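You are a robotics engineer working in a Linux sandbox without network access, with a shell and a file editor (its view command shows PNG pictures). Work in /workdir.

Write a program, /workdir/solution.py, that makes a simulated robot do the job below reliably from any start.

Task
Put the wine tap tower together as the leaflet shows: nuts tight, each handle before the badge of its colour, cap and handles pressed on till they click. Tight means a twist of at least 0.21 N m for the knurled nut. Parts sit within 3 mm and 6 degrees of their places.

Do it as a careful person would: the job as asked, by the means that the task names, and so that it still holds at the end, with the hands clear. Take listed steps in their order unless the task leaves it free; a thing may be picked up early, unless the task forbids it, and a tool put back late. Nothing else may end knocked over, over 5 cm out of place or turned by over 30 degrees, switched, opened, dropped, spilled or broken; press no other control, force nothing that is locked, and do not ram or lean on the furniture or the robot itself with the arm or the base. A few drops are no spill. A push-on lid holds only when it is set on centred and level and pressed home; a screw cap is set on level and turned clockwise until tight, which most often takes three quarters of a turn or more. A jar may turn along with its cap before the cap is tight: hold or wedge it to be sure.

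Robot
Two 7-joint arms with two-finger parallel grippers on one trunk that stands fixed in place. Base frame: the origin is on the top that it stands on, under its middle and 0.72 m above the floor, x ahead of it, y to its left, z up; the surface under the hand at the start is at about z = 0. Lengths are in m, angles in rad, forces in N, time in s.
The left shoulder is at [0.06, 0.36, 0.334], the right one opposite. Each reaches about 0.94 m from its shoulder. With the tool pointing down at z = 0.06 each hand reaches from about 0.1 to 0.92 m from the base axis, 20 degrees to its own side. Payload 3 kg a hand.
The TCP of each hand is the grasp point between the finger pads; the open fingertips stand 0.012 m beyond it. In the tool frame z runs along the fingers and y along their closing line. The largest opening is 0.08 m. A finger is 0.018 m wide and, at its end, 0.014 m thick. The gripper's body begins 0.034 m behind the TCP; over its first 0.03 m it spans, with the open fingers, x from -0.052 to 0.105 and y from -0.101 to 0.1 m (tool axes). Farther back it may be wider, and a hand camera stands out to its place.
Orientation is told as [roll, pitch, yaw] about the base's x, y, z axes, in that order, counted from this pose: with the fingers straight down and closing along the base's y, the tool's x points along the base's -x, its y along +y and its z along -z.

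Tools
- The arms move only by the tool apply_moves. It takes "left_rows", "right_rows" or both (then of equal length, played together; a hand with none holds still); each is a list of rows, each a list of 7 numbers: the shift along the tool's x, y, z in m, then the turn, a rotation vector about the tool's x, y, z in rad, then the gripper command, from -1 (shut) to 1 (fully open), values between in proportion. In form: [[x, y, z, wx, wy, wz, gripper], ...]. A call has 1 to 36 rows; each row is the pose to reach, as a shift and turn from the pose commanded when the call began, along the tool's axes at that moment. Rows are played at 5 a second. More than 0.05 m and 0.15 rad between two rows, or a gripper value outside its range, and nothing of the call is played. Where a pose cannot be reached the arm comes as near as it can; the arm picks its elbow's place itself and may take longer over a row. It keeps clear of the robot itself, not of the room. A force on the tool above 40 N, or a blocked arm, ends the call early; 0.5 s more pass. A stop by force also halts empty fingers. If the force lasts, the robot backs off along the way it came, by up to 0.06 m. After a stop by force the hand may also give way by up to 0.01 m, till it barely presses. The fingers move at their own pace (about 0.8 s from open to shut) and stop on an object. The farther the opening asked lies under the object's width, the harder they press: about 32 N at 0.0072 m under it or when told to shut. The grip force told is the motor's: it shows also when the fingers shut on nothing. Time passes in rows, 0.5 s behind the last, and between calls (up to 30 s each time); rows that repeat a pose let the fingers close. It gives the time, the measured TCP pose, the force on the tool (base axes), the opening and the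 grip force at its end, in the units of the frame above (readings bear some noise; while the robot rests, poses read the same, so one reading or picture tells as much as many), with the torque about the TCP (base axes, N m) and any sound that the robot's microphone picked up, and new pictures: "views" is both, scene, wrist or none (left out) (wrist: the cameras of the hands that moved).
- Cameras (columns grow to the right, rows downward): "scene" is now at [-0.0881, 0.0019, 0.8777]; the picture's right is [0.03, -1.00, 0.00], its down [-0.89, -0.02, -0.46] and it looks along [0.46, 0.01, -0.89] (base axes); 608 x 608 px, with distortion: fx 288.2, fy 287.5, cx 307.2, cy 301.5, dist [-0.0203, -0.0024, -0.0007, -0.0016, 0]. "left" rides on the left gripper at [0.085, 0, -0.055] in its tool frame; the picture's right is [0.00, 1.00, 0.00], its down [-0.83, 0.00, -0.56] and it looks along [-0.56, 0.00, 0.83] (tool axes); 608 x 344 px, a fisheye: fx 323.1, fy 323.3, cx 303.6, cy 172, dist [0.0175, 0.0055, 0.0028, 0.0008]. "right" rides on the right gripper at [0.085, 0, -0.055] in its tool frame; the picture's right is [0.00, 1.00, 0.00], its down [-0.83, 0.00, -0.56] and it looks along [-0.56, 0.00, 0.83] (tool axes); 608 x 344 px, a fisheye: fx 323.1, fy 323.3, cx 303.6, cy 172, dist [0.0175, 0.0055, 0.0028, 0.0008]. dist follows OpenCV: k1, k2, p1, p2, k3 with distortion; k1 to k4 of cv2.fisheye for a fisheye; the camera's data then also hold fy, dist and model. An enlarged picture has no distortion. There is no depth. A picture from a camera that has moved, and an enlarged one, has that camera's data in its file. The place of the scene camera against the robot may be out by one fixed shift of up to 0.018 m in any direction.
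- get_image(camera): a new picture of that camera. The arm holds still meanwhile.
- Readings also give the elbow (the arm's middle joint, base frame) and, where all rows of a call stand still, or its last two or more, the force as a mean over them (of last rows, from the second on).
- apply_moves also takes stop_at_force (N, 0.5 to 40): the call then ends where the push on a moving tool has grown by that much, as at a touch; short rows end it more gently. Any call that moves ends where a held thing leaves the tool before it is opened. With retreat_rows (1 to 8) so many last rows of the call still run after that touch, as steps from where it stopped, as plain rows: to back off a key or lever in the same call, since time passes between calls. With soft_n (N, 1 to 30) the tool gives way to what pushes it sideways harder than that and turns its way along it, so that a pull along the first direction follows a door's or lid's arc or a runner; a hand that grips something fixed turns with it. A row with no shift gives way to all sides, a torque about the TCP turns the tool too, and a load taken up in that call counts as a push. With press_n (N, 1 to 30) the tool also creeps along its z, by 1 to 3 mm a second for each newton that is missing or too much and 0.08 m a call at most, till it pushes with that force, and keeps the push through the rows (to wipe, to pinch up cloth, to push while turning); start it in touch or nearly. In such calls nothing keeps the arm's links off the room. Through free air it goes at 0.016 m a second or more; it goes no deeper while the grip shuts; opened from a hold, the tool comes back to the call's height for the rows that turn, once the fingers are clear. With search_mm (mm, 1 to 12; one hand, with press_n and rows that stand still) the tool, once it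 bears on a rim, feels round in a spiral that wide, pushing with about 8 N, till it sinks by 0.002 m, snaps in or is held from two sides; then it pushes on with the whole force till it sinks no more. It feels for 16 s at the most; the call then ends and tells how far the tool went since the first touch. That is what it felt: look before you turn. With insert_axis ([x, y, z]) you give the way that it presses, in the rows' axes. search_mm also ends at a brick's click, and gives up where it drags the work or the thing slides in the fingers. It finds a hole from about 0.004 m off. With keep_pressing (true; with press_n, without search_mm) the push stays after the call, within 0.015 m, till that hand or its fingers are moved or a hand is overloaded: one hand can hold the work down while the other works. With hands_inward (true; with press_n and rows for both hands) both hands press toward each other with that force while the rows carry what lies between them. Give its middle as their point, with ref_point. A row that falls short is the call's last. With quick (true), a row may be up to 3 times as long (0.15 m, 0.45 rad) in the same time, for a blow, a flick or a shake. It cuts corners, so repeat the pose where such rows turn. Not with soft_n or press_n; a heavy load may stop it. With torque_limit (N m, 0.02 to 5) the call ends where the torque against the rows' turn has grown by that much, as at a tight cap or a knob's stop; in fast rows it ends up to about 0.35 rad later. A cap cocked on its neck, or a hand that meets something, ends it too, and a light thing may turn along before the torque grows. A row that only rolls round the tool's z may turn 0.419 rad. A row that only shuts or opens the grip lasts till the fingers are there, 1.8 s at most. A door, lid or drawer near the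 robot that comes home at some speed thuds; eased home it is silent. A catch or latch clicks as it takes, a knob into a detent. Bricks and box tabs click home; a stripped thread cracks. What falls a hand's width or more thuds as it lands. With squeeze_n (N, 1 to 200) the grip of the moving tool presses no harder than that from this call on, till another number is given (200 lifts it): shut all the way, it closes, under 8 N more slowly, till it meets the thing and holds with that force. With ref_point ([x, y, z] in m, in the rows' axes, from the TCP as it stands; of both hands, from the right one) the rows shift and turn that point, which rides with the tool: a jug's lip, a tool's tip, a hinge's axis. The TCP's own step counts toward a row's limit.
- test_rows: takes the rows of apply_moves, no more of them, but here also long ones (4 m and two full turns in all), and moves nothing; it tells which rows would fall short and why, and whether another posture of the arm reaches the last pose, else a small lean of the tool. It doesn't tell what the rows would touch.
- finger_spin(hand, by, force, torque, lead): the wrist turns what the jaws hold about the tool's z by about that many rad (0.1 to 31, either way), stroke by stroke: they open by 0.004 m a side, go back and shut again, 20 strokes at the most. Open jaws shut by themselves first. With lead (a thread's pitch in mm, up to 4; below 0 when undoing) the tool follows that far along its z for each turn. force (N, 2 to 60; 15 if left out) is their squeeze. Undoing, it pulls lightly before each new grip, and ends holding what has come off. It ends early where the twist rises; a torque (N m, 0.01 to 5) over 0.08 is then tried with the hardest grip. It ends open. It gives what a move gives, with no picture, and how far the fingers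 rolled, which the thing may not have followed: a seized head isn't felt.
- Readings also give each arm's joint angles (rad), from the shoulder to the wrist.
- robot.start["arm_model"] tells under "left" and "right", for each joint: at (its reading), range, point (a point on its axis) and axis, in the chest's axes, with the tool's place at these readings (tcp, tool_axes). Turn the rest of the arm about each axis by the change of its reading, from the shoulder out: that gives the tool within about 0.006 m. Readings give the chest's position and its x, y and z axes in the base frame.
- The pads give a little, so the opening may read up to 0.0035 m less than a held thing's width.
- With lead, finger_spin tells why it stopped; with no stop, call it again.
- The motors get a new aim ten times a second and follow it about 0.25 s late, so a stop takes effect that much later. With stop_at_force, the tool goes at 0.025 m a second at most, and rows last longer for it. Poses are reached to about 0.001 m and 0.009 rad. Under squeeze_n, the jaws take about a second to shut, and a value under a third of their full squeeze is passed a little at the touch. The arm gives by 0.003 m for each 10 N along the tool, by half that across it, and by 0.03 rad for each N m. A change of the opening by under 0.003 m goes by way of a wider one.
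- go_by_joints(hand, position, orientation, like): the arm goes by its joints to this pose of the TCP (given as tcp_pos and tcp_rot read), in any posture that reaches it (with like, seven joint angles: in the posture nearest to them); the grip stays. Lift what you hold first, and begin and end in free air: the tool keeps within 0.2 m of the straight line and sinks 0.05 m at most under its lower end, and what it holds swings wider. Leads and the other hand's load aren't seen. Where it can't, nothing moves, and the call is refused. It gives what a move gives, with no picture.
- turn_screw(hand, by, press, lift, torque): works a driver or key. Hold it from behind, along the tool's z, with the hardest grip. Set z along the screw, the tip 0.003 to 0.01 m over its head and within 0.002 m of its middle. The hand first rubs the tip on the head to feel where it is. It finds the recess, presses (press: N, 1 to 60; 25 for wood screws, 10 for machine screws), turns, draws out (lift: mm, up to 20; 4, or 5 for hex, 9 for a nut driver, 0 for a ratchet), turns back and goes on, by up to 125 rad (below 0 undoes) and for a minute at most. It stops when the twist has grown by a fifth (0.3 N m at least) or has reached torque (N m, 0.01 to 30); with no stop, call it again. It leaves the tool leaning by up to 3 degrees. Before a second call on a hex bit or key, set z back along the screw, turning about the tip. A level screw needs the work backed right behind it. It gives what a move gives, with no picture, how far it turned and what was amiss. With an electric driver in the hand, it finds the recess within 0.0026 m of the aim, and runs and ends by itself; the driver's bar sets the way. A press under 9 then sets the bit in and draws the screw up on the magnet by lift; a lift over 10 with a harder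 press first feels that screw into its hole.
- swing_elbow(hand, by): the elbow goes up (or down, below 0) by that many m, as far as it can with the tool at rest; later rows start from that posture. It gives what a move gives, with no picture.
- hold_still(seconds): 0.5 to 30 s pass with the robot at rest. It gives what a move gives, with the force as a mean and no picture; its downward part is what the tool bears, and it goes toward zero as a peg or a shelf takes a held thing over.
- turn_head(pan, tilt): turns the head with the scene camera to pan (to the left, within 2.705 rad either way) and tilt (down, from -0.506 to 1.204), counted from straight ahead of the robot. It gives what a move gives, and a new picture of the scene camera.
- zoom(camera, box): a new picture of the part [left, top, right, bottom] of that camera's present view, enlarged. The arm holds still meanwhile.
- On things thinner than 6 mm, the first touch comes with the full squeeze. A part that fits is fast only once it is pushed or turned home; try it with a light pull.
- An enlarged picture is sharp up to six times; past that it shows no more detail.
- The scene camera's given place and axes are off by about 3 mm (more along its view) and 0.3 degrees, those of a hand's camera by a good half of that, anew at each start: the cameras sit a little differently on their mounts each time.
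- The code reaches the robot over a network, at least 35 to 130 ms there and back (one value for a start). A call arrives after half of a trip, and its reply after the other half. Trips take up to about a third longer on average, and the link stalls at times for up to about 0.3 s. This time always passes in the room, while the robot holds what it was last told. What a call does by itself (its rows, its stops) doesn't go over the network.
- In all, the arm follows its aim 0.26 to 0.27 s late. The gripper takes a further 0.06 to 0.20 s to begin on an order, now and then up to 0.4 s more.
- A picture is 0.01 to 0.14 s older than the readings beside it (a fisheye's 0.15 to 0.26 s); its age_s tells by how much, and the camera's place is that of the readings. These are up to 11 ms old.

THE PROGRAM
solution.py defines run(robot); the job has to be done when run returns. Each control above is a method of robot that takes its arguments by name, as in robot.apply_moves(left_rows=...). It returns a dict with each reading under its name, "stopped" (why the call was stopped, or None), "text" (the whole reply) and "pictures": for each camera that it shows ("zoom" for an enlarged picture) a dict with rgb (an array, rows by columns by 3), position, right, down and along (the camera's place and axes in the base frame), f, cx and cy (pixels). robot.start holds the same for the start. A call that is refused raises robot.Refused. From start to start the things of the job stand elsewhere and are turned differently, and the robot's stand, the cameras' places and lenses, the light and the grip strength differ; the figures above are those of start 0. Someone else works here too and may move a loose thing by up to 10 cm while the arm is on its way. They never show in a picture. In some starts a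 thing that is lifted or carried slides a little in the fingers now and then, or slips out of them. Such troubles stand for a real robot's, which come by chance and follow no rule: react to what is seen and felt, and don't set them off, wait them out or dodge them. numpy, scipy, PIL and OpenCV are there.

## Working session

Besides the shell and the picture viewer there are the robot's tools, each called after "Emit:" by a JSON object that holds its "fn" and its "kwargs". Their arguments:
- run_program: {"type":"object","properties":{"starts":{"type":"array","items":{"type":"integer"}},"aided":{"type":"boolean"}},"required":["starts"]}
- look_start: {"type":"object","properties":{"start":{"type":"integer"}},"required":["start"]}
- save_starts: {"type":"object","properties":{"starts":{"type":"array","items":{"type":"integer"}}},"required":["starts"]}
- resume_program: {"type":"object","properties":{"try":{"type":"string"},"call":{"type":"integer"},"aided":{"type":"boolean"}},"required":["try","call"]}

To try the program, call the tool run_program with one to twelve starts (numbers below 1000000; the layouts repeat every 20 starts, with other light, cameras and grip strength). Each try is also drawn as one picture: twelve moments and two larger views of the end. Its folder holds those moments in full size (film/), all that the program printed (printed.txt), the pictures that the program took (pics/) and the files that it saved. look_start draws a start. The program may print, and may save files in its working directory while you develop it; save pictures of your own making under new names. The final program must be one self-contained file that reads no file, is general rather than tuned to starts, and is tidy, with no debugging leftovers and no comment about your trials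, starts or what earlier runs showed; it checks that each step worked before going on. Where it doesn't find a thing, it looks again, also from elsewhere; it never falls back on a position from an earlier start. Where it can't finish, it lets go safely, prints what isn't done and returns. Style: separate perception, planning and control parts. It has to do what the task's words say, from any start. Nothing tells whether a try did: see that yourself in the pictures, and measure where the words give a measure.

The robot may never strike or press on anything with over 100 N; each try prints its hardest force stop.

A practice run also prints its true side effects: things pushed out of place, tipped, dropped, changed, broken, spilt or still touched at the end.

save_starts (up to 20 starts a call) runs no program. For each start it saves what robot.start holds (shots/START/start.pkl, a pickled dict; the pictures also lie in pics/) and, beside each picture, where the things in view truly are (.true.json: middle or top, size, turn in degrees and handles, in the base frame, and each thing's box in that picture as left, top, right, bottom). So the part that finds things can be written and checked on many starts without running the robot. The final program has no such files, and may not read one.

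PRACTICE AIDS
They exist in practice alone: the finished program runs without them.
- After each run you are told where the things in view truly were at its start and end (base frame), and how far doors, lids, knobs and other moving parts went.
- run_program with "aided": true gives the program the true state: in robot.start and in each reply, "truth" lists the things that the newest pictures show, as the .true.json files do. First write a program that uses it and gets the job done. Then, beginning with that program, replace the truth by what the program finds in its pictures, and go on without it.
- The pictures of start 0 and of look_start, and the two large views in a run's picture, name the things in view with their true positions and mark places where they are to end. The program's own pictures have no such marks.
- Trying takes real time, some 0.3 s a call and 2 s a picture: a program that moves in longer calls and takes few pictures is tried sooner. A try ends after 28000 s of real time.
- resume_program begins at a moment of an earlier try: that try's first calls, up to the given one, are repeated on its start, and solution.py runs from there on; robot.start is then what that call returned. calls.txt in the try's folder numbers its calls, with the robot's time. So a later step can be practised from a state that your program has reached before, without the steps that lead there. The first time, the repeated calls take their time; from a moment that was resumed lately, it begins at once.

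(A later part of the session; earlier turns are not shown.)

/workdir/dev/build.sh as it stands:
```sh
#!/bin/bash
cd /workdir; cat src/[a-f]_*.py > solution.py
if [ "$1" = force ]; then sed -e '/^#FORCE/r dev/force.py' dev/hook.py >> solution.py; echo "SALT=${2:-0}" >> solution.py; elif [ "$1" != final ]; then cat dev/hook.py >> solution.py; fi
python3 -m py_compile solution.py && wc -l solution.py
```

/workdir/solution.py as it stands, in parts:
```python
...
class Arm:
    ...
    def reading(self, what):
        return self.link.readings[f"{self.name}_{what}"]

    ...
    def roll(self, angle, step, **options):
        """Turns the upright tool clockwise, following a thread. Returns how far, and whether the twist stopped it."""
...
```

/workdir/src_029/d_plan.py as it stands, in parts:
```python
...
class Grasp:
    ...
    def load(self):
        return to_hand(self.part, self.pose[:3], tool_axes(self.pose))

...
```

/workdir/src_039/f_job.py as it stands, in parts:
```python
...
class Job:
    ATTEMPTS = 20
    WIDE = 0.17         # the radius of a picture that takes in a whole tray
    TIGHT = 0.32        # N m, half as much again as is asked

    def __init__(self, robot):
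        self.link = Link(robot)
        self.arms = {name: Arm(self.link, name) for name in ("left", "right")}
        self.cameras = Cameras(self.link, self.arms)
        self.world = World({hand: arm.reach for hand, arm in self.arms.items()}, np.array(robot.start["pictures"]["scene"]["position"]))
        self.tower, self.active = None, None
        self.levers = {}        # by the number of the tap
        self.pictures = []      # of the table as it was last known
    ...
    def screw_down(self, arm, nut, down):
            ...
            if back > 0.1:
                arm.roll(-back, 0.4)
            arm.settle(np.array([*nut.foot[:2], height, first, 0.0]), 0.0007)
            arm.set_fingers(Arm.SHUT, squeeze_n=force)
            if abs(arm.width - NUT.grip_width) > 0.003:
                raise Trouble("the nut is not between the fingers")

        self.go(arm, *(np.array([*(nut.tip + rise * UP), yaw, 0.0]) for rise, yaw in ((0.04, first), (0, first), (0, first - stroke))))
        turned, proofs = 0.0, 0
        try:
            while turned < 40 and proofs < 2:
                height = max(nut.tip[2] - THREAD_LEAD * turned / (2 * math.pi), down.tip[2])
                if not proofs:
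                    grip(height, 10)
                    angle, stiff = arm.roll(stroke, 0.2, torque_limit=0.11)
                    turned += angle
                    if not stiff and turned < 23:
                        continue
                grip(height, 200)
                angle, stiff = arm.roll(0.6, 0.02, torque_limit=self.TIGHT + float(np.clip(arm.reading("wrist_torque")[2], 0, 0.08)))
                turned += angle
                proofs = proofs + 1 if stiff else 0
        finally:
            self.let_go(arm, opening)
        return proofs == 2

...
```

```bash
cd /workdir && cmp solution.py final_039.py && echo same; for d in runs/00[5-9]* runs/01[0-8]*; do n=$(grep -c -i "torque_limit\|finger_spin" $d/solution.py 2>/dev/null); echo "$d $n $(wc -l < $d/printed.txt) $(grep -o -i "torque_limit=[0-9.a-zA-Z_]*\|finger_spin([^)]*)" $d/solution.py | sort -u | tr '\n' ' ')"; done; cat dev/hook.py | head -80
```

```text
same
runs/005_start5 0 149 
runs/006_start5 0 13 
runs/007_start5 0 52 
runs/008_start5 0 9 
runs/009_start5 0 21 
runs/010_start5 0 22 
runs/011_start5 0 12 
runs/012_start5 0 22 
runs/013_start5 0 1 
runs/014_start5 0 33 
runs/015_start5 0 18 
runs/016_start5 1 31 finger_spin(hand=h,by=by,force=15,lead=2.0,torque=0.3) 
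runs/017_start5 1 38 torque_limit=lim 
runs/018_start5 2 55 torque_limit=0.1 torque_limit=lim 


# ---- dev hook
import time as _time, pickle as _pickle, traceback as _tb
np.set_printoptions(precision=4, suppress=True, linewidth=200)
LIMIT,CPU=4000,2500
_S = dict(n=0, link=None, job=None, log=[])
def _p(*a):
    l=_S['link']; print(f"[{_S['n']:4d} {l.readings['clock'] if l else 0:6.1f}]", *a)
def _mm(v): return np.round(np.asarray(v)*1000,1).tolist()
def _truth(body):
    tr=_S['link'].readings.get('truth') or []
    tr=tr+[t for t in _S.get('seen',[]) if all(level_gap(t['centre'],u['centre'])>0.003 for u in tr)]
    c=[t for t in tr if body.kind.name.split()[-1] in t['name']]
    if not c: return ''
    t=min(c,key=lambda t:np.linalg.norm(np.array(t['centre'])-body.middle))
    return f" | err {_mm(body.middle-t['centre'])} ttilt {t.get('tilt')}"
def _b(body): return 'None' if body is None else f"{body.kind.name} {_mm(body.middle)} tilt {math.degrees(body.tilt):.1f} sc {body.score:.2f}"+_truth(body)
def _draw(v,bodies,tag):
    im=v.rgb.copy()
    for b,col in zip(bodies,[(0,255,255)]*99 if tag.startswith('survey') else [(255,0,0),(0,255,255)]):
        if b is None: continue
        pts,n=v.outline(b)
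        for u in v.pixel(pts): cv2.circle(im,tuple(int(round(x*8)) for x in u),8,col,-1,cv2.LINE_AA,3)
    cv2.imwrite(f"d{_S['n']:04d}_{tag}.jpg",im[...,::-1])
def _wrap(owner,name,after=None,before=None):
    f=getattr(owner,name) if not isinstance(owner,dict) else owner[name]
    def g(*a,**k):
        if before: before(*a,**k)
        t=_time.process_time(); r=f(*a,**k)
        if after: after(r,_time.process_time()-t,*a,**k)
        return r
    if isinstance(owner,dict): owner[name]=g
    else: setattr(owner,name,g)
def _call_after(r,dt,link,name,**k):
    _S['n']+=1;_S['link']=link
    if name=='zoom' and k['camera']!='scene': _S['seen']=(_S.get('seen',[])+(r.get('truth') or []))[-60:]
    if r.get('clock',0)>LIMIT or _time.process_time()>CPU: raise SystemExit
    for l in r.get('text','').splitlines():
        if l.startswith('heard') or 'out of reach' in l or (l.startswith('stopped') and 'by as much' not in l and 'torque grew' not in l and 'it sank' not in l): _p('   >',l[:170])
_wrap(Link,'call',_call_after)
def _save(tag,*a):
    def flat(x):
        if isinstance(x,Body): return ('B',x.kind.name,x.foot,x.axis,x.sunk,x.score)
        if isinstance(x,View):
            arm=_S['job'].active
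            return ('V',cv2.imencode('.png',x.rgb)[1],x.focus,x.centre,x.eye,x.axes,arm.position,arm.axes,arm.width)
        if isinstance(x,list): return [flat(y) for y in x]
        return x
    _pickle.dump([flat(x) for x in a]+[_S['link'].readings.get('truth')],open(f"k{_S['n']:04d}_{tag}.pkl",'wb'))
G=globals()
_wrap(G,'calibrate',lambda r,dt,*a:_p('calib',_mm(r[0]),_mm(r[1].foot)))
_wrap(G,'find_again',lambda r,dt,b,v,fl:(_p('  again',_b(r),'moved',r and _mm(r.middle-b.middle)),_draw(v,[b,r],'again'),_save('again',b,v,r)))
_wrap(G,'find_mounted',lambda r,dt,b,v:(_p('  mounted',_b(r),'d',_mm(r.foot-b.foot)),_draw(v,[b,r],'mounted'),_save('mounted',b,v,r)))
_wrap(G,'find_in_hand',lambda r,dt,b,v,p,ax,bias:(_p('  inhand',_b(r),'d',_mm(r.foot-b.foot)),_draw(v,[b,r],'inhand'),_save('inhand',b,v,r)))
def _fp(r,dt,views,kinds,floor,att,traces=None):
    fallen=att is not as_stocked
    if kinds and (fallen or not _S['job'].pictures):
        _S['k']=_S.get('k',0)+1; tag='survey'+'F'*fallen+'P'*(att is as_perched)+str(_S['k']); _draw(views[0],r,tag); _save(tag,list(views),list(r),[k.name for k in kinds],None if traces is None else traces.data,_S.get('seen',[]))
        if fallen: _p('   perched' if att is as_perched else '   fallen',[k.name for k in kinds],f'{dt:.0f}s',[_b(b) for b in r])
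_wrap(G,'find_parts',_fp)
def _sv0(job,circles,*a,**k): _S['old']=list(job.world.loose); _S['seen']=[]; _p('survey',[(_mm(c[:2]),round(float(r),2)) for c,r in circles])
def _sv(r,dt,job,*a,**k):
    for b in job.world.loose:
        if not any(o.kind is b.kind and np.linalg.norm(o.middle-b.middle)<0.003 for o in _S['old']): _p('    +',_b(b))
    _p('    missing',[k.name for k in job.world.missing()],f'{dt:.0f}s')
_wrap(Job,'survey',_sv,_sv0)
_wrap(G,'choose_grasp',lambda r,dt,parts,goal,*a,**k:_p('choose',*k,type(goal).__name__,parts and parts[0].kind.name,r and f'{r.hand} {np.round(r.pose,3)} st {r.station} lean {upright_pitch(r.load):.2f} skew {r.skew:.2f} cr {r.cramped} {r.approach} cost {r.cost:.2f}',f'{dt:.1f}s'))
_wrap(G,'find_leaflet',lambda r,dt,v:(_p('leaflet',_mm(r[0]),round(math.atan2(-r[1][0,1],r[1][1,1]),2),f'{dt:.0f}s'),_S.update(room=v)))
_wrap(Job,'measure_tower',lambda r,dt,job:_p('tower',[_mm(t.foot) for t in job.tower.taps],_mm(job.tower.column.foot),job.tower.colours))
def _feel(r,dt,arm,goals,**k):
    if r or arm.load is not None and k.get('force',3)<5: _p('  feel',r,'tcp',_mm(arm.position),'foot',arm.load and _mm(arm.carried.foot),'F',arm.reading('contact_force'),'w',arm.width)
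_wrap(Arm,'feel',_feel)
_wrap(Arm,'press',lambda r,dt,arm,f,**k:_p('  press',f,k,'foot',arm.load and _mm(arm.carried.foot),'F',arm.reading('contact_force')))
def _roll(r,dt,arm,a,s,torque_limit=None):
    t=torque_limit
    if t is None: return
    _S['turned']=_S.get('turned',0)+r[0]
    if r[1] or s<0.1: _p(f"  roll {r[0]:.2f} {r[1]} lim {t:.2f} total {_S['turned']:.1f} T {arm.reading('wrist_torque')[2]}",[(t['centre'][2],t['yaw']) for t in arm.link.readings.get('truth') or [] if 'nut' in t['name'] and level_gap(t['centre'],arm.position)<0.02])
_wrap(Arm,'roll',_roll)
```

```bash
cd /workdir && sed -n 1655,1845p solution.py
```

```text
        if len(run) > 5:
            sweeps.append((len(run), -abs(run[len(run) // 2]), run[0]))
    if not sweeps:
        raise Trouble("there is no room to turn the nut")
    length, _, first = max(sweeps)
    return first, 0.1 * (length - 1)


def vantages(target, obstacles, mount):
    """Poses from which the hand's camera looks down on the target."""
    for distance, height in ((0.07, 0.39), (0.13, 0.39), (0.2, 0.36)):
        for heading in headings(8, math.pi / 2)[[2, 6, 0, 4, 1, 7, 3, 5]]:
            eye = target + distance * heading + height * UP
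            pose = np.array([0, 0, 0, 0, 0.47 + math.atan2(eye[0] - target[0], height + 0.02)])
            pose[:3] = eye - tool_axes(pose) @ mount
            sight = np.linspace(eye, target + 0.25 * (eye - target), 30)
            if room_at([pose], 0.08, obstacles) > 0.02 and obstacles.query(sight)[0].min() > 0.012:
                yield pose


# ======================================================================================
# Control
# ======================================================================================

class Dropped(Exception):
    """A part has left the fingers."""

    def __init__(self, part):
        super().__init__(f"the {part.kind.name} slipped out of the fingers")
        self.part = part


class Link:
    """Calls the robot, and keeps its latest readings and what it has heard."""

    def __init__(self, robot):
        self.robot, self.readings, self.sounds = robot, dict(robot.start), []

    def call(self, name, **arguments):
        try:
            reply = getattr(self.robot, name)(**arguments)
        except self.robot.Refused as refusal:
            raise Trouble(f"{name} was refused: {refusal}") from refusal
        self.readings.update(reply)
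        self.sounds += [line for line in reply.get("text", "").splitlines() if line.startswith("heard")]
        return reply


class Arm:
    """One arm with its gripper. load is the part that it holds, in the tool's axes."""

    SHUT, EMPTY = 0.0, 0.004                    # the opening that is asked to hold a part, and the one below which none is held
    DOWNWARD = np.diag([-1.0, 1.0, -1.0])       # the tool's axes from which the robot counts its turns

    def __init__(self, link, name):
        self.link, self.name = link, name
        start = link.robot.start
        self.reach = Reach(start["arm_model"][name], np.array(start["chest position"]))
        self.opening, self.load = self.width, None
        self.trail = []     # stances by which it can leave the place where it is, the nearest last

    def reading(self, what):
        return self.link.readings[f"{self.name}_{what}"]

    @property
    def position(self):
        return np.array(self.reading("tcp_pos"))

    @property
    def axes(self):
        return Rotation.from_euler("xyz", self.reading("tcp_rot")).as_matrix() @ self.DOWNWARD

    @property
    def pose(self):
        axes = self.axes
        return np.array([*self.position, math.atan2(-axes[0, 1], axes[1, 1]), math.atan2(axes[2, 0], -axes[2, 2])])

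    @property
    def stance(self):
        return Stance(self.pose, np.array(self.reading("joint angles")))

    @property
    def width(self):
        return self.reading("width")

    @property
    def carried(self):
        return from_hand(self.load, self.position, self.axes)

    def order(self, name, **arguments):
        """One call that moves this arm. Returns why it was stopped, if it was."""
        stopped = self.link.call(name, **arguments)["stopped"] or ""
        if "left the tool" in stopped:
            self.link.call("hold_still", seconds=1.5)
        if self.load is not None and self.width < self.EMPTY:
            lost, self.load = self.carried, None
            raise Dropped(lost)
        return stopped

    def go_by_joints(self, stance):
        """One leg. The robot would leave the planned way where that bulges too far, so such a leg is done in halves."""
        def to(position, axes, joints):
            angles = Rotation.from_matrix(axes @ self.DOWNWARD).as_euler("xyz")
            return self.order("go_by_joints", hand=self.name, position=position.tolist(), orientation=angles.tolist(), like=joints.tolist())

        if self.reach.bulge(self.stance.joints, stance.joints) > 0.17:
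            halfway = (self.stance.joints + stance.joints) / 2
            (position,), (axes,), _ = self.reach.build(halfway[None])
            if stopped := to(position, axes, halfway):
                return stopped
        return to(stance.pose[:3], tool_axes(stance.pose), stance.joints)

    def travel(self, route):
        """Goes from stance to stance. Returns the one that it could not get to, if any; it then stands in the one before."""
        for stance in route:
            before = self.stance
            try:
                stopped = self.go_by_joints(stance)
            except Trouble:
                return stance
            if "left the tool" in stopped:
                stopped = self.go_by_joints(stance)
            if stopped or np.linalg.norm(self.position - stance.pose[:3]) > 0.01:
                self.go_by_joints(before)
                return stance
            self.trail.append(stance)
        return None

    def rows(self, poses):
        position, axes = self.position, self.axes
        turns = Rotation.from_matrix([axes.T @ tool_axes(pose) for pose in poses]).as_rotvec()
        return [[*((pose[:3] - position) @ axes).tolist(), *vector.tolist(), self.grip_command()] for pose, vector in zip(poses, turns)]

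    def grip_command(self):
        return float(np.clip(self.opening / 0.04 - 1, -1, 1))

    def play(self, rows, **options):
        return self.order("apply_moves", **{f"{self.name}_rows": rows}, views="none", **options)

    def hold(self, count=1, **options):
        return self.play([[0.0] * 6 + [self.grip_command()]] * count, **options)

    def set_fingers(self, opening, **options):
        if opening != self.opening or options:
            self.opening = opening
            if self.hold(**options):    # a stop halts the fingers
                self.hold(**options)

    def move(self, goal):
        """Goes a short, straight way through free air. Returns whether it got there."""
        for _ in range(2):
            stopped = self.play(self.rows(between(self.pose, goal, 0.012)))
            there = np.linalg.norm(self.position - goal[:3]) < 0.01
            if there or stopped:
                break
        return there

    def settle(self, pose, tolerance=0.0005):
        """Comes to a nearby pose as exactly as the joints allow."""
        for _ in range(5):
            miss = offset(self.pose, pose)
            if math.hypot(*miss[:2]) < tolerance and abs(miss[2]) < 2 * tolerance and np.abs(miss[3:]).max() < 0.012:
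                return
            if not self.move(pose):
                raise Trouble(f"the {self.name} hand did not get through")

    def feel(self, goals, step=0.003, force=3.0):
        """Creeps through the poses until the tool meets something. Returns whether it did."""
        poses = [pose for a, b in zip([self.pose, *goals], goals) for pose in between(a, b, step)]
        return any(self.play(self.rows(poses[first:first + 36]), stop_at_force=force) for first in range(0, len(poses), 36))

    def press(self, force, **options):
        self.hold(4, press_n=force, insert_axis=(-UP @ self.axes).tolist(), **options)

    def wipe(self, goal, force):
        """Goes level toward the goal, bearing down with that force."""
        rows = self.rows(between(self.pose, np.array([*goal[:2], *self.pose[2:]]), 0.004))
        self.play(rows, press_n=force, insert_axis=(-UP @ self.axes).tolist(), stop_at_force=force + 10)

    def can_reach(self, goal):
        reply = self.link.call("test_rows", **{f"{self.name}_rows": self.rows(between(self.pose, goal, 0.012))})
        return "would fall short" not in reply["text"]

    def roll(self, angle, step, **options):
        """Turns the upright tool clockwise, following a thread. Returns how far, and whether the twist stopped it."""
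        halfway = self.pose[3] - angle / 2
        angles = np.linspace(0, angle, math.ceil(abs(angle) / step) + 1)[1:].tolist()
        stopped = self.play([[0.0, 0.0, THREAD_LEAD * turned / (2 * math.pi), 0.0, 0.0, turned, self.grip_command()] for turned in angles],
                            **options)
        return angle / 2 + wrapped(halfway - self.pose[3]), "torque" in stopped
```

```bash
cd /workdir && for d in 016 017 018; do echo "== $d"; tail -32 runs/${d}_start5/solution.py | cut -c1-220; echo "--"; cut -c1-260 runs/${d}_start5/printed.txt | tail -40; done; sed -n 80,140p dev/hook.py | cut -c1-200
```

```text
== 016
    return best
def edges(p,c,r,band=0.0005,n=90):
    a=np.linspace(0,2*np.pi,n,endpoint=False);u=np.stack([np.cos(a),np.sin(a),0*a],-1)
    d=np.linspace(-band*1.5,band*1.5,31)
    im=sample(p,c+u[:,None]*(r+d)[None,:,None])
    im=(im/255)**1.0
    G=np.linalg.norm(ndi.gaussian_filter1d(im,1.5,axis=1,order=1),axis=-1)
    k=G[:,5:-5].argmax(1)+5; i=np.arange(n)
    y0,y1,y2=G[i,k-1],G[i,k],G[i,k+1]
    off=np.clip(0.5*(y0-y2)/(y0-2*y1+y2-1e-12),-1,1)
    ok=(y1>=y0)&(y1>=y2)&(y1>0.003)
    return project(p,c+u*(r+d[k]+off*(d[1]-d[0]))[:,None])[ok]
def run(robot):
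    b=Bot(robot);h='left'
    T=np.array([0.334,0.182,0.205])
    rel(b,h,[0,0,0.001])
    grip(b,h,0.046)
    rel(b,h,[0,0,0.05],4)
    b.go(h,T+[0,0,0.07],tilt(-1.6,0))
    R=tilt()
    b.go(h,T+[0,0,0.07],R,hold=2)
    zoomat(b,h,T+[0,0,0.02],70,'n1')
    settle(b,h,T+[0,0,0.03],R,w=0.042)
    settle(b,h,T+[0,0,0.015],R); q(b,h)
    print(b.st['text'])
    for by in (1.0,3.0,31):
        r=b.up(robot.finger_spin(hand=h,by=by,force=15,lead=2.0,torque=0.3)); q(b,h,'spin'); print({k:v for k,v in r.items() if not k.startswith(('left_','right_','chest','head','truth','pictures','text'))})
        print([t for t in r['truth'] if 'nut' in t['name'] and t['centre'][2]>0.1])
    b.grip[h]=gcmd(0.044)
    rel(b,h,[0,0,0.05],4)
    b.go(h,T+[0,0,0.07],R,hold=2)
    zoomat(b,h,T+[0,0,0.02],70,'n2')
--
 [0.3347, 0.1823, 0.2194] [0.004, 0.005, 0.002] F [-0.2, -0.6, -0.5] T 0.04 w 0.0416 0.0 []
clock: 150.4
left_tcp_pos: [0.3347, 0.1823, 0.2194]
left_tcp_rot: [0.004, 0.005, 0.002]
left_contact_force: [-0.2, -0.6, -0.5]
left_wrist_torque: [0.01, -0.01, 0.04]
left_width: 0.0416
left_grasp_force: 0.0
left_joint angles: [-1.925, 0.642, 2.416, 2.871, -0.55, 0.866, 0.979]
left_elbow: [0.0634, 0.5066, 0.6254]
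right_tcp_pos: [0.403, -0.4788, 0.7175]
right_tcp_rot: [0.003, 0.005, 0.009]
right_contact_force: [-0.8, 0.0, 0.5]
right_wrist_torque: [0.04, -0.04, -0.03]
right_width: 0.0802
right_grasp_force: 0.0
right_joint angles: [-0.033, -0.307, -0.202, 1.339, -0.068, 2.108, -0.271]
right_elbow: [0.0399, -0.3777, 0.662]
left joints allow a turn about the tool's z of: [5.061, -1.222]
chest position: [-0.0002, 0.0001, 0.334]
chest axes: [[1.0, 0.0, 0.0], [0.0, 1.0, 0.0], [0.0, 0.0, 1.0]]
head pan, tilt: [0.131, 1.089]
spin [0.3342, 0.1815, 0.2189] [0.002, 0.004, -1.0] F [0.2, 0.2, 0.3] T 0.01 w 0.0481 0.1 ['fingers rolled: 0.995', 'strokes: 1']
{'stopped': None, 'clock': 157.2, 'fingers rolled': 0.995, 'strokes': 1}
[{'name': 'knurled nut', 'centre': [0.334, 0.182, 0.212], 'size': [0.032, 0.032, 0.022], 'yaw': -133.0, 'tilt': 0, 'foot_top_z': [0.201, 0.223]}]
spin [0.3338, 0.1824, 0.2181] [-0.002, 0.002, 2.283] F [-0.4, 0.5, 0.0] T -0.03 w 0.0481 0.1 ['fingers rolled: 3.002', 'strokes: 2']
{'stopped': None, 'clock': 166.4, 'fingers rolled': 3.002, 'strokes': 2}
[{'name': 'knurled nut', 'centre': [0.334, 0.182, 0.211], 'size': [0.032, 0.032, 0.022], 'yaw': 56.0, 'tilt': 0, 'foot_top_z': [0.2, 0.222]}]
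spin [0.3343, 0.1819, 0.2125] [0.0, -0.002, 2.752] F [-0.7, -0.4, -0.9] T 0.0 w 0.048 0.1 ['fingers rolled: 16.074', 'strokes: 7']
{'stopped': None, 'clock': 244.1, 'fingers rolled': 16.074, 'strokes': 7}
[{'name': 'knurled nut', 'centre': [0.334, 0.182, 0.206], 'size': [0.032, 0.032, 0.022], 'yaw': -87.0, 'tilt': 0, 'foot_top_z': [0.195, 0.217]}]
== 017
    rel(b,h,[0,0,0.15],5)
    b.go(h,[0.40,0.48,0.62],tilt(0,0));q(b,h)
    h='right'
    b.grip[h]=gcmd(0.04)
    R=tilt(0,0.25)
    H=np.array([0.324,-0.296,0.088])
    b.go(h,H+[0,0,0.25],R);q(b,h)
    b.go(h,H+[0,0,0.06],R,hold=2);q(b,h)
    zoomat(b,h,H-[0,0,0.03],150,'h1')
    settle(b,h,H+[0,0,0.02],R);q(b,h)
    b.go(h,H-[0,0,0.013],R,step=0.005,stop_at_force=3);q(b,h)
    settle(b,h,H-[0,0,0.013],R)
    grip(b,h,0);q(b,h,'grip')
    G=b.pos(h)-H
    b.pic(h,'h2')
    rel(b,h,[0,0,0.04],8,stop_at_force=10);q(b,h,'lift')
    b.go(h,[0.324,-0.296,0.36],R);q(b,h)
    b.pic('scene','hs',[330,220,430,320])
    b.go(h,[0.334,0.182,0.36],R);q(b,h)
    tip=np.array([0.334,0.182,0.241])
    settle(b,h,tip+[0,0,0.085]+G,R);q(b,h)
    b.pic(h,'h3')
    zoomat(b,h,tip+[0,0,0.01],60,'h4')
    ax=(b.R(h).T@[0,0,-1]).tolist()
    rel(b,h,[0,0,-0.04],16,stop_at_force=3); q(b,h,'touch'); print('top',b.pos(h)[2]-G[2])
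    for f in (5,10,15,20,25):
        rel(b,h,[0,0,0],hold=4,press_n=f,insert_axis=ax); q(b,h,f'press{f}'); print('top',b.pos(h)[2]-G[2],[t for t in b.st['truth'] if 'green' in t['name']])
        if 'heard' in b.st['text']: break
    zoomat(b,h,tip+[0,0,0.01],120,'h5')
    grip(b,h,0.044)
    rel(b,h,[0,0,0.06],4,hold=2)
    zoomat(b,h,tip+[0,0,0.01],120,'h6')
--
 [0.3332, 0.1816, 0.2657] [-0.01, 0.003, 1.086] F [-0.4, -0.6, 0.7] T -0.02 w 0.0436 0.0 []
 [0.333, 0.1824, 0.2763] [-0.002, -0.001, 0.002] F [-0.5, -0.1, 0.2] T -0.03 w 0.0436 0.1 []
 [0.3338, 0.1822, 0.216] [-0.002, 0.0, -0.003] F [0.6, 0.0, -0.2] T 0.01 w 0.0418 0.0 []
grip [0.3338, 0.182, 0.216] [-0.002, 0.0, -0.003] F [-1.0, -0.3, 0.6] T 0.03 w 0.0319 25.6 []
lim0.15 [0.3341, 0.182, 0.216] [-0.002, 0.0, -0.021] F [0.5, -0.8, -0.6] T -0.22 w 0.0319 25.7 ['stopped in row 2 (left hand): the torque grew by the amount asked; the']
  hold [0.3341, 0.182, 0.216] [-0.002, 0.002, -0.016] F [0.2, -1.3, 0.2] T -0.01 w 0.0318 25.8 []
  open [0.3341, 0.182, 0.216] [-0.002, 0.002, -0.016] F [-0.3, -0.1, 0.4] T -0.01 w 0.0418 0.0 []
  shut [0.3341, 0.182, 0.216] [-0.002, 0.002, -0.016] F [-0.3, 0.5, -0.3] T 0.01 w 0.0316 26.0 []
lim0.25 [0.3334, 0.1821, 0.2159] [0.0, 0.002, -0.25] F [0.2, 0.0, 0.5] T -0.11 w 0.031 26.1 ['stopped in row 10 (left hand): the torque grew by the amount asked; th']
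  hold [0.3334, 0.1821, 0.2159] [0.0, 0.002, -0.244] F [0.1, -0.8, -0.3] T -0.07 w 0.0309 26.2 []
  open [0.3334, 0.1821, 0.2159] [0.0, 0.002, -0.244] F [-0.5, -0.1, 0.2] T -0.03 w 0.0416 0.1 []
  shut [0.3334, 0.1821, 0.2159] [0.0, 0.002, -0.244] F [0.8, -0.4, -0.7] T -0.02 w 0.0306 25.9 []
lim0.35 [0.3335, 0.1821, 0.2159] [0.0, 0.002, -0.274] F [-1.5, 1.0, 0.0] T -0.22 w 0.0305 25.6 ['stopped in row 3 (left hand): the torque grew by the amount asked; the']
  hold [0.3335, 0.1821, 0.2159] [0.0, 0.002, -0.267] F [0.3, 0.4, 0.5] T -0.11 w 0.0311 26.5 []
  open [0.3336, 0.1821, 0.2158] [0.0, 0.002, -0.267] F [-0.4, 0.5, 0.0] T -0.03 w 0.0416 0.2 []
  shut [0.3336, 0.1821, 0.2159] [0.0, 0.002, -0.267] F [-0.1, -0.4, 0.0] T -0.08 w 0.0306 25.5 []
 [0.4012, 0.4791, 0.6169] [-0.005, 0.002, 0.0] F [0.0, -0.1, 0.5] T 0.01 w 0.0437 0.1 []
 [0.3249, -0.2962, 0.3354] [0.0, 0.249, 0.0] F [-0.1, 0.2, 0.8] T 0.04 w 0.0398 0.1 []
 [0.3237, -0.2966, 0.1522] [0.0, 0.249, 0.0] F [-0.2, -0.7, -0.7] T 0.0 w 0.0398 0.1 []
 [0.3238, -0.2963, 0.1077] [0.0, 0.25, 0.0] F [-0.3, -0.4, 0.0] T -0.01 w 0.0398 0.1 []
 [0.3241, -0.2957, 0.0754] [0.0, 0.25, 0.0] F [-0.3, 0.3, -0.7] T 0.02 w 0.0398 0.1 []
grip [0.3239, -0.2959, 0.0741] [0.0, 0.248, 0.0] F [0.5, 0.2, 0.2] T -0.01 w 0.0242 26.2 []
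lift [0.3229, -0.2958, 0.1146] [0.0, 0.249, 0.0] F [1.1, -0.3, -0.6] T 0.02 w 0.0242 25.7 []
 [0.3228, -0.2965, 0.3596] [0.0, 0.249, 0.0] F [0.3, 0.1, -0.3] T 0.0 w 0.0242 25.2 []
 [0.3354, 0.1831, 0.3611] [-0.002, 0.249, 0.0] F [-0.6, 0.0, 0.0] T 0.06 w 0.0242 26.0 []
 [0.3337, 0.1823, 0.3125] [0.0, 0.248, 0.0] F [0.3, -1.1, -0.4] T -0.03 w 0.0242 25.9 []
touch [0.3334, 0.1825, 0.2876] [0.0, 0.248, 0.0] F [-0.1, -0.4, -1.4] T -0.01 w 0.0242 25.7 ['heard: snap', 'stopped in row 12 (right hand): the force on the tool changed by as mu']
top 0.3015
press5 [0.3333, 0.1822, 0.2874] [0.004, 0.249, 0.0] F [-0.7, -0.5, 3.2] T 0.01 w 0.0242 26.5 []
top 0.3013 [{'name': 'green handle', 'centre': [0.333, 0.182, 0.261], 'size': [0.026, 0.026, 0.08], 'yaw': -90.0, 'tilt': 0, 'foot_top_z': [0.221, 0.301]}]
press10 [0.3331, 0.1825, 0.2874] [0.002, 0.249, 0.0] F [1.2, -1.0, 10.4] T 0.04 w 0.0242 26.5 []
top 0.3013 [{'name': 'green handle', 'centre': [0.333, 0.182, 0.261], 'size': [0.026, 0.026, 0.08], 'yaw': -90.0, 'tilt': 0, 'foot_top_z': [0.221, 0.301]}]
press15 [0.3335, 0.1829, 0.2873] [0.005, 0.249, 0.002] F [0.3, -1.0, 15.0] T 0.0 w 0.0242 25.7 []
top 0.3012 [{'name': 'green handle', 'centre': [0.334, 0.183, 0.261], 'size': [0.026, 0.026, 0.08], 'yaw': -90.0, 'tilt': 0, 'foot_top_z': [0.221, 0.301]}]
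press20 [0.3337, 0.1835, 0.2873] [0.007, 0.249, 0.002] F [-0.1, -0.4, 17.8] T 0.01 w 0.0242 25.8 []
top 0.3012 [{'name': 'green handle', 'centre': [0.334, 0.183, 0.261], 'size': [0.026, 0.026, 0.08], 'yaw': -90.0, 'tilt': 1, 'foot_top_z': [0.221, 0.301]}]
press25 [0.3339, 0.1837, 0.2871] [0.012, 0.246, 0.002] F [1.4, -0.7, 24.1] T 0.01 w 0.0242 25.8 []
top 0.30100000000000005 [{'name': 'green handle', 'centre': [0.334, 0.183, 0.261], 'size': [0.026, 0.026, 0.08], 'yaw': -90.0, 'tilt': 1, 'foot_top_z': [0.221, 0.301]}]
== 018
    return i
def rel(b,h,d,n=1,hold=0,w=None,**kw):
    if w is not None: b.grip[h]=gcmd(w)
    d=b.R(h).T@np.array(d,float)
    rows=[[*map(float,d*k/n),0,0,0,b.grip[h]] for k in range(1,n+1)]
    return b.up(b.r.apply_moves(**{h+'_rows':rows+[rows[-1]]*hold},views='none',**kw))
def grip(b,h,w,**kw): return rel(b,h,[0,0,0],w=w,**kw)
def run(robot):
    b=Bot(robot);h='left'
    T=np.array([0.334,0.182,0.205])
    nut=lambda:[(t['centre'],t['yaw']) for t in b.st['truth'] if 'nut' in t['name'] and t['centre'][2]>0.1]
    z=0.223;tot=0
    for k in range(14):
        b.go(h,[0.334,0.182,z],tilt(0.6),w=0.042,astep=0.149,hold=1)
        settle(b,h,[0.334,0.182,z],tilt(0.6))
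        b.grip[h]=-1
        b.up(robot.apply_moves(left_rows=[[0,0,0,0,0,0,-1]],squeeze_n=10,views='none'));q(b,h,'shut')
        n=11
        rows=[[0,0,0.0002+0.002*0.2*i/6.283,0,0,0.2*i,-1] for i in range(1,n+1)]
        b.up(robot.apply_moves(left_rows=rows,torque_limit=0.1,views='none'));q(b,h,'turn');print(nut())
        d=0.6-b.st[h+'_tcp_rot'][2];tot+=d;z-=0.002*d/6.283
        st=b.st['stopped']
        grip(b,h,0.042)
        if st: break
    print('total',tot)
    b.go(h,b.pos(h),tilt(0.6),w=0.042,astep=0.149,hold=1)
    b.grip[h]=-1
    for sq,lim in ((5,1.5),(10,1.5),(200,0.3),(200,0.3),(200,0.45),(200,0.6),(200,0.8),(200,1.5)):
        b.up(robot.apply_moves(left_rows=[[0,0,0,0,0,0,-1]],squeeze_n=sq,views='none'));q(b,h,f'shut {sq} {lim}')
        rows=[[0,0,0,0,0,0.02*k,-1] for k in range(1,16)]
        b.up(robot.apply_moves(left_rows=rows,torque_limit=lim,views='none')); q(b,h,f'lim{lim}');print(nut())
        grip(b,h,0.042)
--
shut [0.3339, 0.1819, 0.2199] [-0.002, -0.002, 0.6] F [0.0, -0.5, 0.6] T -0.01 w 0.0314 10.3 []
turn [0.334, 0.1818, 0.2195] [-0.002, 0.0, -1.602] F [-0.8, -1.2, 0.0] T -0.04 w 0.0307 8.7 []
[([0.334, 0.182, 0.208], -77.0)]
shut [0.3347, 0.1824, 0.2191] [0.0, -0.003, 0.599] F [4.6, -3.7, 0.0] T -0.07 w 0.0315 10.2 []
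turn [0.3341, 0.1819, 0.218] [0.002, -0.001, -1.606] F [-0.6, 0.7, 3.5] T 0.03 w 0.0308 9.0 []
[([0.334, 0.182, 0.208], 163.0)]
shut [0.3348, 0.1824, 0.2186] [0.0, -0.002, 0.607] F [0.4, -0.5, -0.3] T 0.0 w 0.0313 10.3 []
turn [0.334, 0.1811, 0.218] [-0.002, -0.007, -1.597] F [-3.8, -3.4, 1.5] T -0.06 w 0.0309 8.5 []
[([0.334, 0.182, 0.207], 44.0)]
shut [0.334, 0.182, 0.2175] [0.004, -0.002, 0.602] F [0.4, -0.4, 1.2] T -0.01 w 0.0314 10.3 []
turn [0.3339, 0.1831, 0.2166] [0.002, 0.005, -1.6] F [-0.5, 0.9, -0.2] T -0.04 w 0.0313 8.7 []
[([0.334, 0.182, 0.206], -77.0)]
shut [0.3338, 0.182, 0.2159] [0.002, 0.0, 0.597] F [-0.1, -0.1, -0.2] T -0.02 w 0.0313 10.3 []
turn [0.3335, 0.1819, 0.2159] [0.0, 0.0, 0.386] F [-0.1, -1.2, -0.3] T -0.07 w 0.0309 9.3 ['stopped in row 3 (left hand): the torque grew by the amount asked; the']
[([0.334, 0.182, 0.206], -83.0)]
total 20.040999999999997
shut 5 1.5 [0.3339, 0.1819, 0.2166] [0.002, 0.0, 0.604] F [-0.1, 1.0, 0.0] T 0.0 w 0.0317 5.6 []
lim1.5 [0.3335, 0.1817, 0.2155] [0.001, -0.001, 0.309] F [-0.5, 4.0, 1.8] T 0.08 w 0.0313 6.0 []
[([0.334, 0.182, 0.206], -84.0)]
shut 10 1.5 [0.3335, 0.1817, 0.2154] [0.001, -0.001, 0.309] F [0.5, -0.1, 1.3] T 0.03 w 0.0312 10.1 []
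lim1.5 [0.3331, 0.1819, 0.2153] [0.0, -0.004, 0.005] F [0.6, 1.2, 0.0] T 0.03 w 0.0321 11.6 []
[([0.334, 0.182, 0.206], -84.0)]
shut 200 0.3 [0.3331, 0.1819, 0.2153] [0.0, -0.004, 0.005] F [0.2, 0.9, 0.2] T 0.0 w 0.0317 25.8 []
lim0.3 [0.3334, 0.182, 0.2154] [0.0, -0.002, -0.21] F [-0.9, 1.9, 0.9] T -0.03 w 0.0304 25.9 ['stopped in row 12 (left hand): the torque grew by the amount asked; th']
[([0.334, 0.182, 0.206], -87.0)]
shut 200 0.3 [0.3334, 0.182, 0.2154] [0.0, -0.002, -0.21] F [-0.3, 0.4, 0.7] T 0.0 w 0.0309 26.0 []
lim0.3 [0.3335, 0.182, 0.2154] [0.0, -0.002, -0.222] F [-0.2, 0.8, 1.1] T -0.12 w 0.0309 25.4 ['stopped in row 3 (left hand): the torque grew by the amount asked; the']
[([0.334, 0.182, 0.206], -88.0)]
shut 200 0.45 [0.3335, 0.182, 0.2153] [0.0, -0.002, -0.22] F [0.3, 0.3, -0.1] T 0.0 w 0.0307 25.9 []
lim0.45 [0.3335, 0.182, 0.2153] [0.0, -0.002, -0.276] F [-0.4, -0.6, -0.1] T 0.03 w 0.0307 26.1 ['stopped in row 5 (left hand): the torque grew by the amount asked; the']
[([0.334, 0.182, 0.206], -90.0)]
shut 200 0.6 [0.3335, 0.182, 0.2153] [0.0, -0.004, -0.276] F [0.0, -0.1, 0.6] T 0.12 w 0.0305 26.0 []
lim0.6 [0.3337, 0.1821, 0.2153] [0.0, -0.002, -0.569] F [0.1, -0.3, 0.2] T 0.2 w 0.0316 26.1 []
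[([0.334, 0.182, 0.206], -92.0)]
shut 200 0.8 [0.3331, 0.1825, 0.2157] [0.0, -0.002, -0.578] F [-0.5, 1.8, 0.0] T -0.02 w 0.0318 26.0 []
lim0.8 [0.3339, 0.182, 0.2155] [0.0, 0.0, -0.861] F [-0.6, -0.5, -0.1] T 0.29 w 0.0311 25.5 []
[([0.334, 0.182, 0.206], -92.0)]
shut 200 1.5 [0.3339, 0.182, 0.2155] [0.0, 0.0, -0.876] F [0.3, 0.3, 0.0] T 0.05 w 0.0313 26.0 []
lim1.5 [0.3339, 0.1821, 0.2155] [0.001, 0.002, -1.168] F [3.7, 2.7, 0.6] T 0.09 w 0.0318 25.8 []
[([0.334, 0.182, 0.206], -92.0)]
_wrap(Arm,'roll',_roll)
_wrap(G,'stroke_range',lambda r,dt,*a:(_S.update(turned=0),_p('  strokes',np.round(r,2))))
_wrap(Job,'picture_table',lambda *a:_S.update(seen=[]))
_wrap(Job,'__init__',lambda r,dt,job,robot:_S.update(job=job,link=job.link))
_rows=Arm.rows
def _rows2(arm,poses): _S['goal']=poses[-1]; _S['np']=len(poses); return _rows(arm,poses)
Arm.rows=_rows2
def _play_before(arm,rows,**k): _S['t0']=arm.link.readings['clock']
def _play_after(r,dt,arm,rows,**k):
    g=_S.pop('goal',None)
    if g is None and _S.get('missed') is not None: _p('     then',_mm(offset(arm.pose,_S['missed'])[:3]))
    _S['missed']=None
    if g is not None and not r:
        m=offset(arm.pose,g); T=arm.link.readings['clock']-_S['t0']
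        if np.linalg.norm(m[:3])>0.007 or np.linalg.norm(m[3:])>0.03: _S['missed']=g; _p('   miss',arm.name,_mm(m[:3]),np.round(m[3:],3),'goal',np.round(g,3),f'rows {len(rows)} T {T:.1f}',np.round(arm
_wrap(Arm,'play',_play_after,_play_before)
_wrap(Arm,'can_reach',lambda r,dt,*a:_S.pop('goal',None))
def _gbj(r,dt,arm,st):
    j=np.array(arm.reading('joint angles'))
    if r or np.abs(j-st.joints).max()>0.25: _p('   gbj',arm.name,r,np.round(st.pose,3),np.round(st.joints,2),np.round(j,2))
_wrap(Arm,'go_by_joints',_gbj)
_wrap(Arm,'travel',lambda r,dt,arm,route:r and _p('   barred',arm.name,np.round(r.pose,3),np.round(r.joints,2),'from',np.round(arm.pose,3),np.round(arm.stance.joints,2)))
def _ra(r,dt,job,arm,stances):
    if not r or dt>5: _p('   reach_any',arm.name,r,len(stances),f'{dt:.1f}s',stances and np.round(stances[0].pose,3))
_wrap(Job,'reach_any',_ra)
def _dump(tag,job,arm,*more):
    w=job.world; _save(tag,w.loose,w.mounted,[w.tower,w.leaflet,w.holders,w.flats,w.berths],arm.name,arm.pose,arm.stance.joints,arm.opening,arm.width,arm.load,[(s.pose,s.joints) for s in arm.trail],*m
def _ra0(r,dt,job,arm,stances):
    if not r and stances and (arm.load is not None or stances[0].pose[2]>0.7): _dump('stuck',job,arm,[(s.pose,s.joints) for s in stances])
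_wrap(Job,'reach_any',_ra0)
_wrap(Job,'make_way',None,lambda job,parts:_dump('way',job,job.active or job.arms['left'],parts))
_wrap(G,'choose_drag',lambda r,dt,part,*a,**k:_p('drag',*k,part.kind.name,r and f'{r.hand} {np.round(r.pose,3)} op {r.opening:.3f} by {_mm((r.end-r.pose)[:2])} cost {r.cost:.2f}',f'{dt:.1f}s'))
_wrap(Arm,'wipe',lambda r,dt,arm,g,f:_p('  wiped',_mm(offset(arm.pose,g)[:3]),arm.reading('contact_force')))
#FORCE
_run=run
def run(robot):
    try: _run(robot)
    except SystemExit: pass
    except Exception: print(''.join(l for l in _tb.format_exc().splitlines(True) if '~~' not in l and '^^' not in l and 'in g' not in l and '_time.process' not in l)[-1200:])
    _p('END cpu',round(_time.process_time()))
    print('\n'*400,' '*3000)
```

```bash
cd /workdir && head -c 900 runs/040_start133/calls.txt; echo; for d in runs/039_start* runs/040_start*; do echo "$d $(grep -c . $d/calls.txt) $(grep -n 'torque_limit.\{0,4\}0\.[34]' $d/calls.txt | wc -l) $(grep 'torque_limit.\{0,4\}0\.[34]' $d/calls.txt | head -4 | cut -c1-5 | tr '\n' ' ')"; done; ls shots | head -30 | tr '\n' ' '; python3 - <<'E'
import pickle,glob
s=pickle.load(open(sorted(glob.glob('/workdir/shots/*/start.pkl'))[0],'rb'))
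print([k for k in s])
E
```

```text
1 1.8 s go_by_joints
2 4.4 s go_by_joints
3 5.5 s turn_head
4 5.6 s zoom
5 7.2 s zoom
6 11.5 s go_by_joints
7 12.4 s apply_moves
8 12.5 s zoom
9 14.4 s go_by_joints
10 15.4 s apply_moves
11 15.4 s zoom
12 16.9 s go_by_joints
13 17.9 s apply_moves
14 18.0 s zoom
15 19.9 s go_by_joints
16 20.9 s apply_moves
17 21.0 s zoom
18 24.5 s go_by_joints
19 25.5 s apply_moves
20 25.5 s zoom
21 28.1 s go_by_joints
22 29.1 s apply_moves
23 29.2 s zoom
24 33.2 s go_by_joints
25 36.1 s go_by_joints
26 37.1 s apply_moves
27 37.2 s zoom
28 38.4 s go_by_joints
29 39.4 s apply_moves
30 39.4 s zoom
31 40.9 s go_by_joints
32 42.1 s apply_moves
33 42.1 s zoom
34 44.1 s go_by_joints
35 45.1 s apply_moves
36 45.1 s zoom
37 48.5 s go_by_joints
38 49.6 s apply_moves
39 49.6 s zoom
40 52.3 s go_by_joints
41 53.3 s apply_moves
42 53.4 s zoom
43 57.1 s go_by_joints
44 59.4 s go_by_joints
45 60.4 s apply_moves
46 60.5
runs/039_start112 947 0 
runs/039_start113 905 0 
runs/039_start114 843 0 
runs/039_start115 989 0 
runs/039_start116 833 0 
runs/039_start117 861 0 
runs/039_start118 815 0 
runs/039_start119 875 0 
runs/039_start120 914 0 
runs/039_start121 916 0 
runs/039_start122 847 0 
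runs/039_start123 796 0 
runs/040_start124 993 0 
runs/040_start125 916 0 
runs/040_start126 846 0 
runs/040_start127 822 0 
runs/040_start128 850 0 
runs/040_start129 889 0 
runs/040_start130 1000 0 
runs/040_start131 864 0 
runs/040_start132 827 0 
runs/040_start133 930 0 
runs/040_start134 844 0 
runs/040_start135 882 0 
0 1 10 11 12 13 14 15 16 17 18 19 2 3 4 5 6 7 8 9 ['stopped', 'text', 'clock', 'left_tcp_pos', 'left_tcp_rot', 'left_contact_force', 'left_wrist_torque', 'left_width', 'left_grasp_force', 'left_joint angles', 'left_elbow', 'right_tcp_pos', 'right_tcp_rot', 'right_contact_force', 'right_wrist_torque', 'right_width', 'right_grasp_force', 'right_joint angles', 'right_elbow', 'chest position', 'chest axes', 'head pan, tilt', 'pictures', 'arm_model']
```

```bash
cd /workdir && python3 - <<'E'
f='src/f_job.py'
s=open(f).read()
def sub(a,b):
    global s
    assert s.count(a)==1,a
    s=s.replace(a,b)
sub("    TIGHT = 0.32        # N m, half as much again as is asked\n",
    "    TWISTS = (0.37, 0.33, 0.3)      # N m, all well over what is asked; the next is taken when the fingers slip\n")
sub("        turned, proofs = 0.0, 0\n","        turned, proofs, slips = 0.0, 0, 0\n")
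sub("""                    if not stiff and turned < 23:
                        continue
""","""                    if not stiff and turned < 23:
                        slips = 0
                        continue
""")
sub("""                angle, stiff = arm.roll(0.6, 0.02, torque_limit=self.TIGHT + float(np.clip(arm.reading("wrist_torque")[2], 0, 0.08)))
                turned += angle
                proofs = proofs + 1 if stiff else 0
""","""                twist = self.TWISTS[min(slips, len(self.TWISTS) - 1)]
                angle, stiff = arm.roll(0.6, 0.02, torque_limit=twist + float(np.clip(arm.reading("wrist_torque")[2], 0, 0.08)))
                turned += angle
                proofs, slips = (proofs + 1, slips) if stiff else (0, slips + 1)
""")
open(f,'w').write(s)
E
bash dev/build.sh final && diff final_039.py solution.py; grep -n "TIGHT" solution.py; cp solution.py cand_044.py
```

```text
2431 solution.py
1854c1854
<     TIGHT = 0.32        # N m, half as much again as is asked
---
>     TWISTS = (0.37, 0.33, 0.3)      # N m, all well over what is asked; the next is taken when the fingers slip
2334c2334
<         turned, proofs = 0.0, 0
---
>         turned, proofs, slips = 0.0, 0, 0
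2342a2343
>                         slips = 0
2345c2346,2347
<                 angle, stiff = arm.roll(0.6, 0.02, torque_limit=self.TIGHT + float(np.clip(arm.reading("wrist_torque")[2], 0, 0.08)))
---
>                 twist = self.TWISTS[min(slips, len(self.TWISTS) - 1)]
>                 angle, stiff = arm.roll(0.6, 0.02, torque_limit=twist + float(np.clip(arm.reading("wrist_torque")[2], 0, 0.08)))
2347c2349
<                 proofs = proofs + 1 if stiff else 0
---
>                 proofs, slips = (proofs + 1, slips) if stiff else (0, slips + 1)
```

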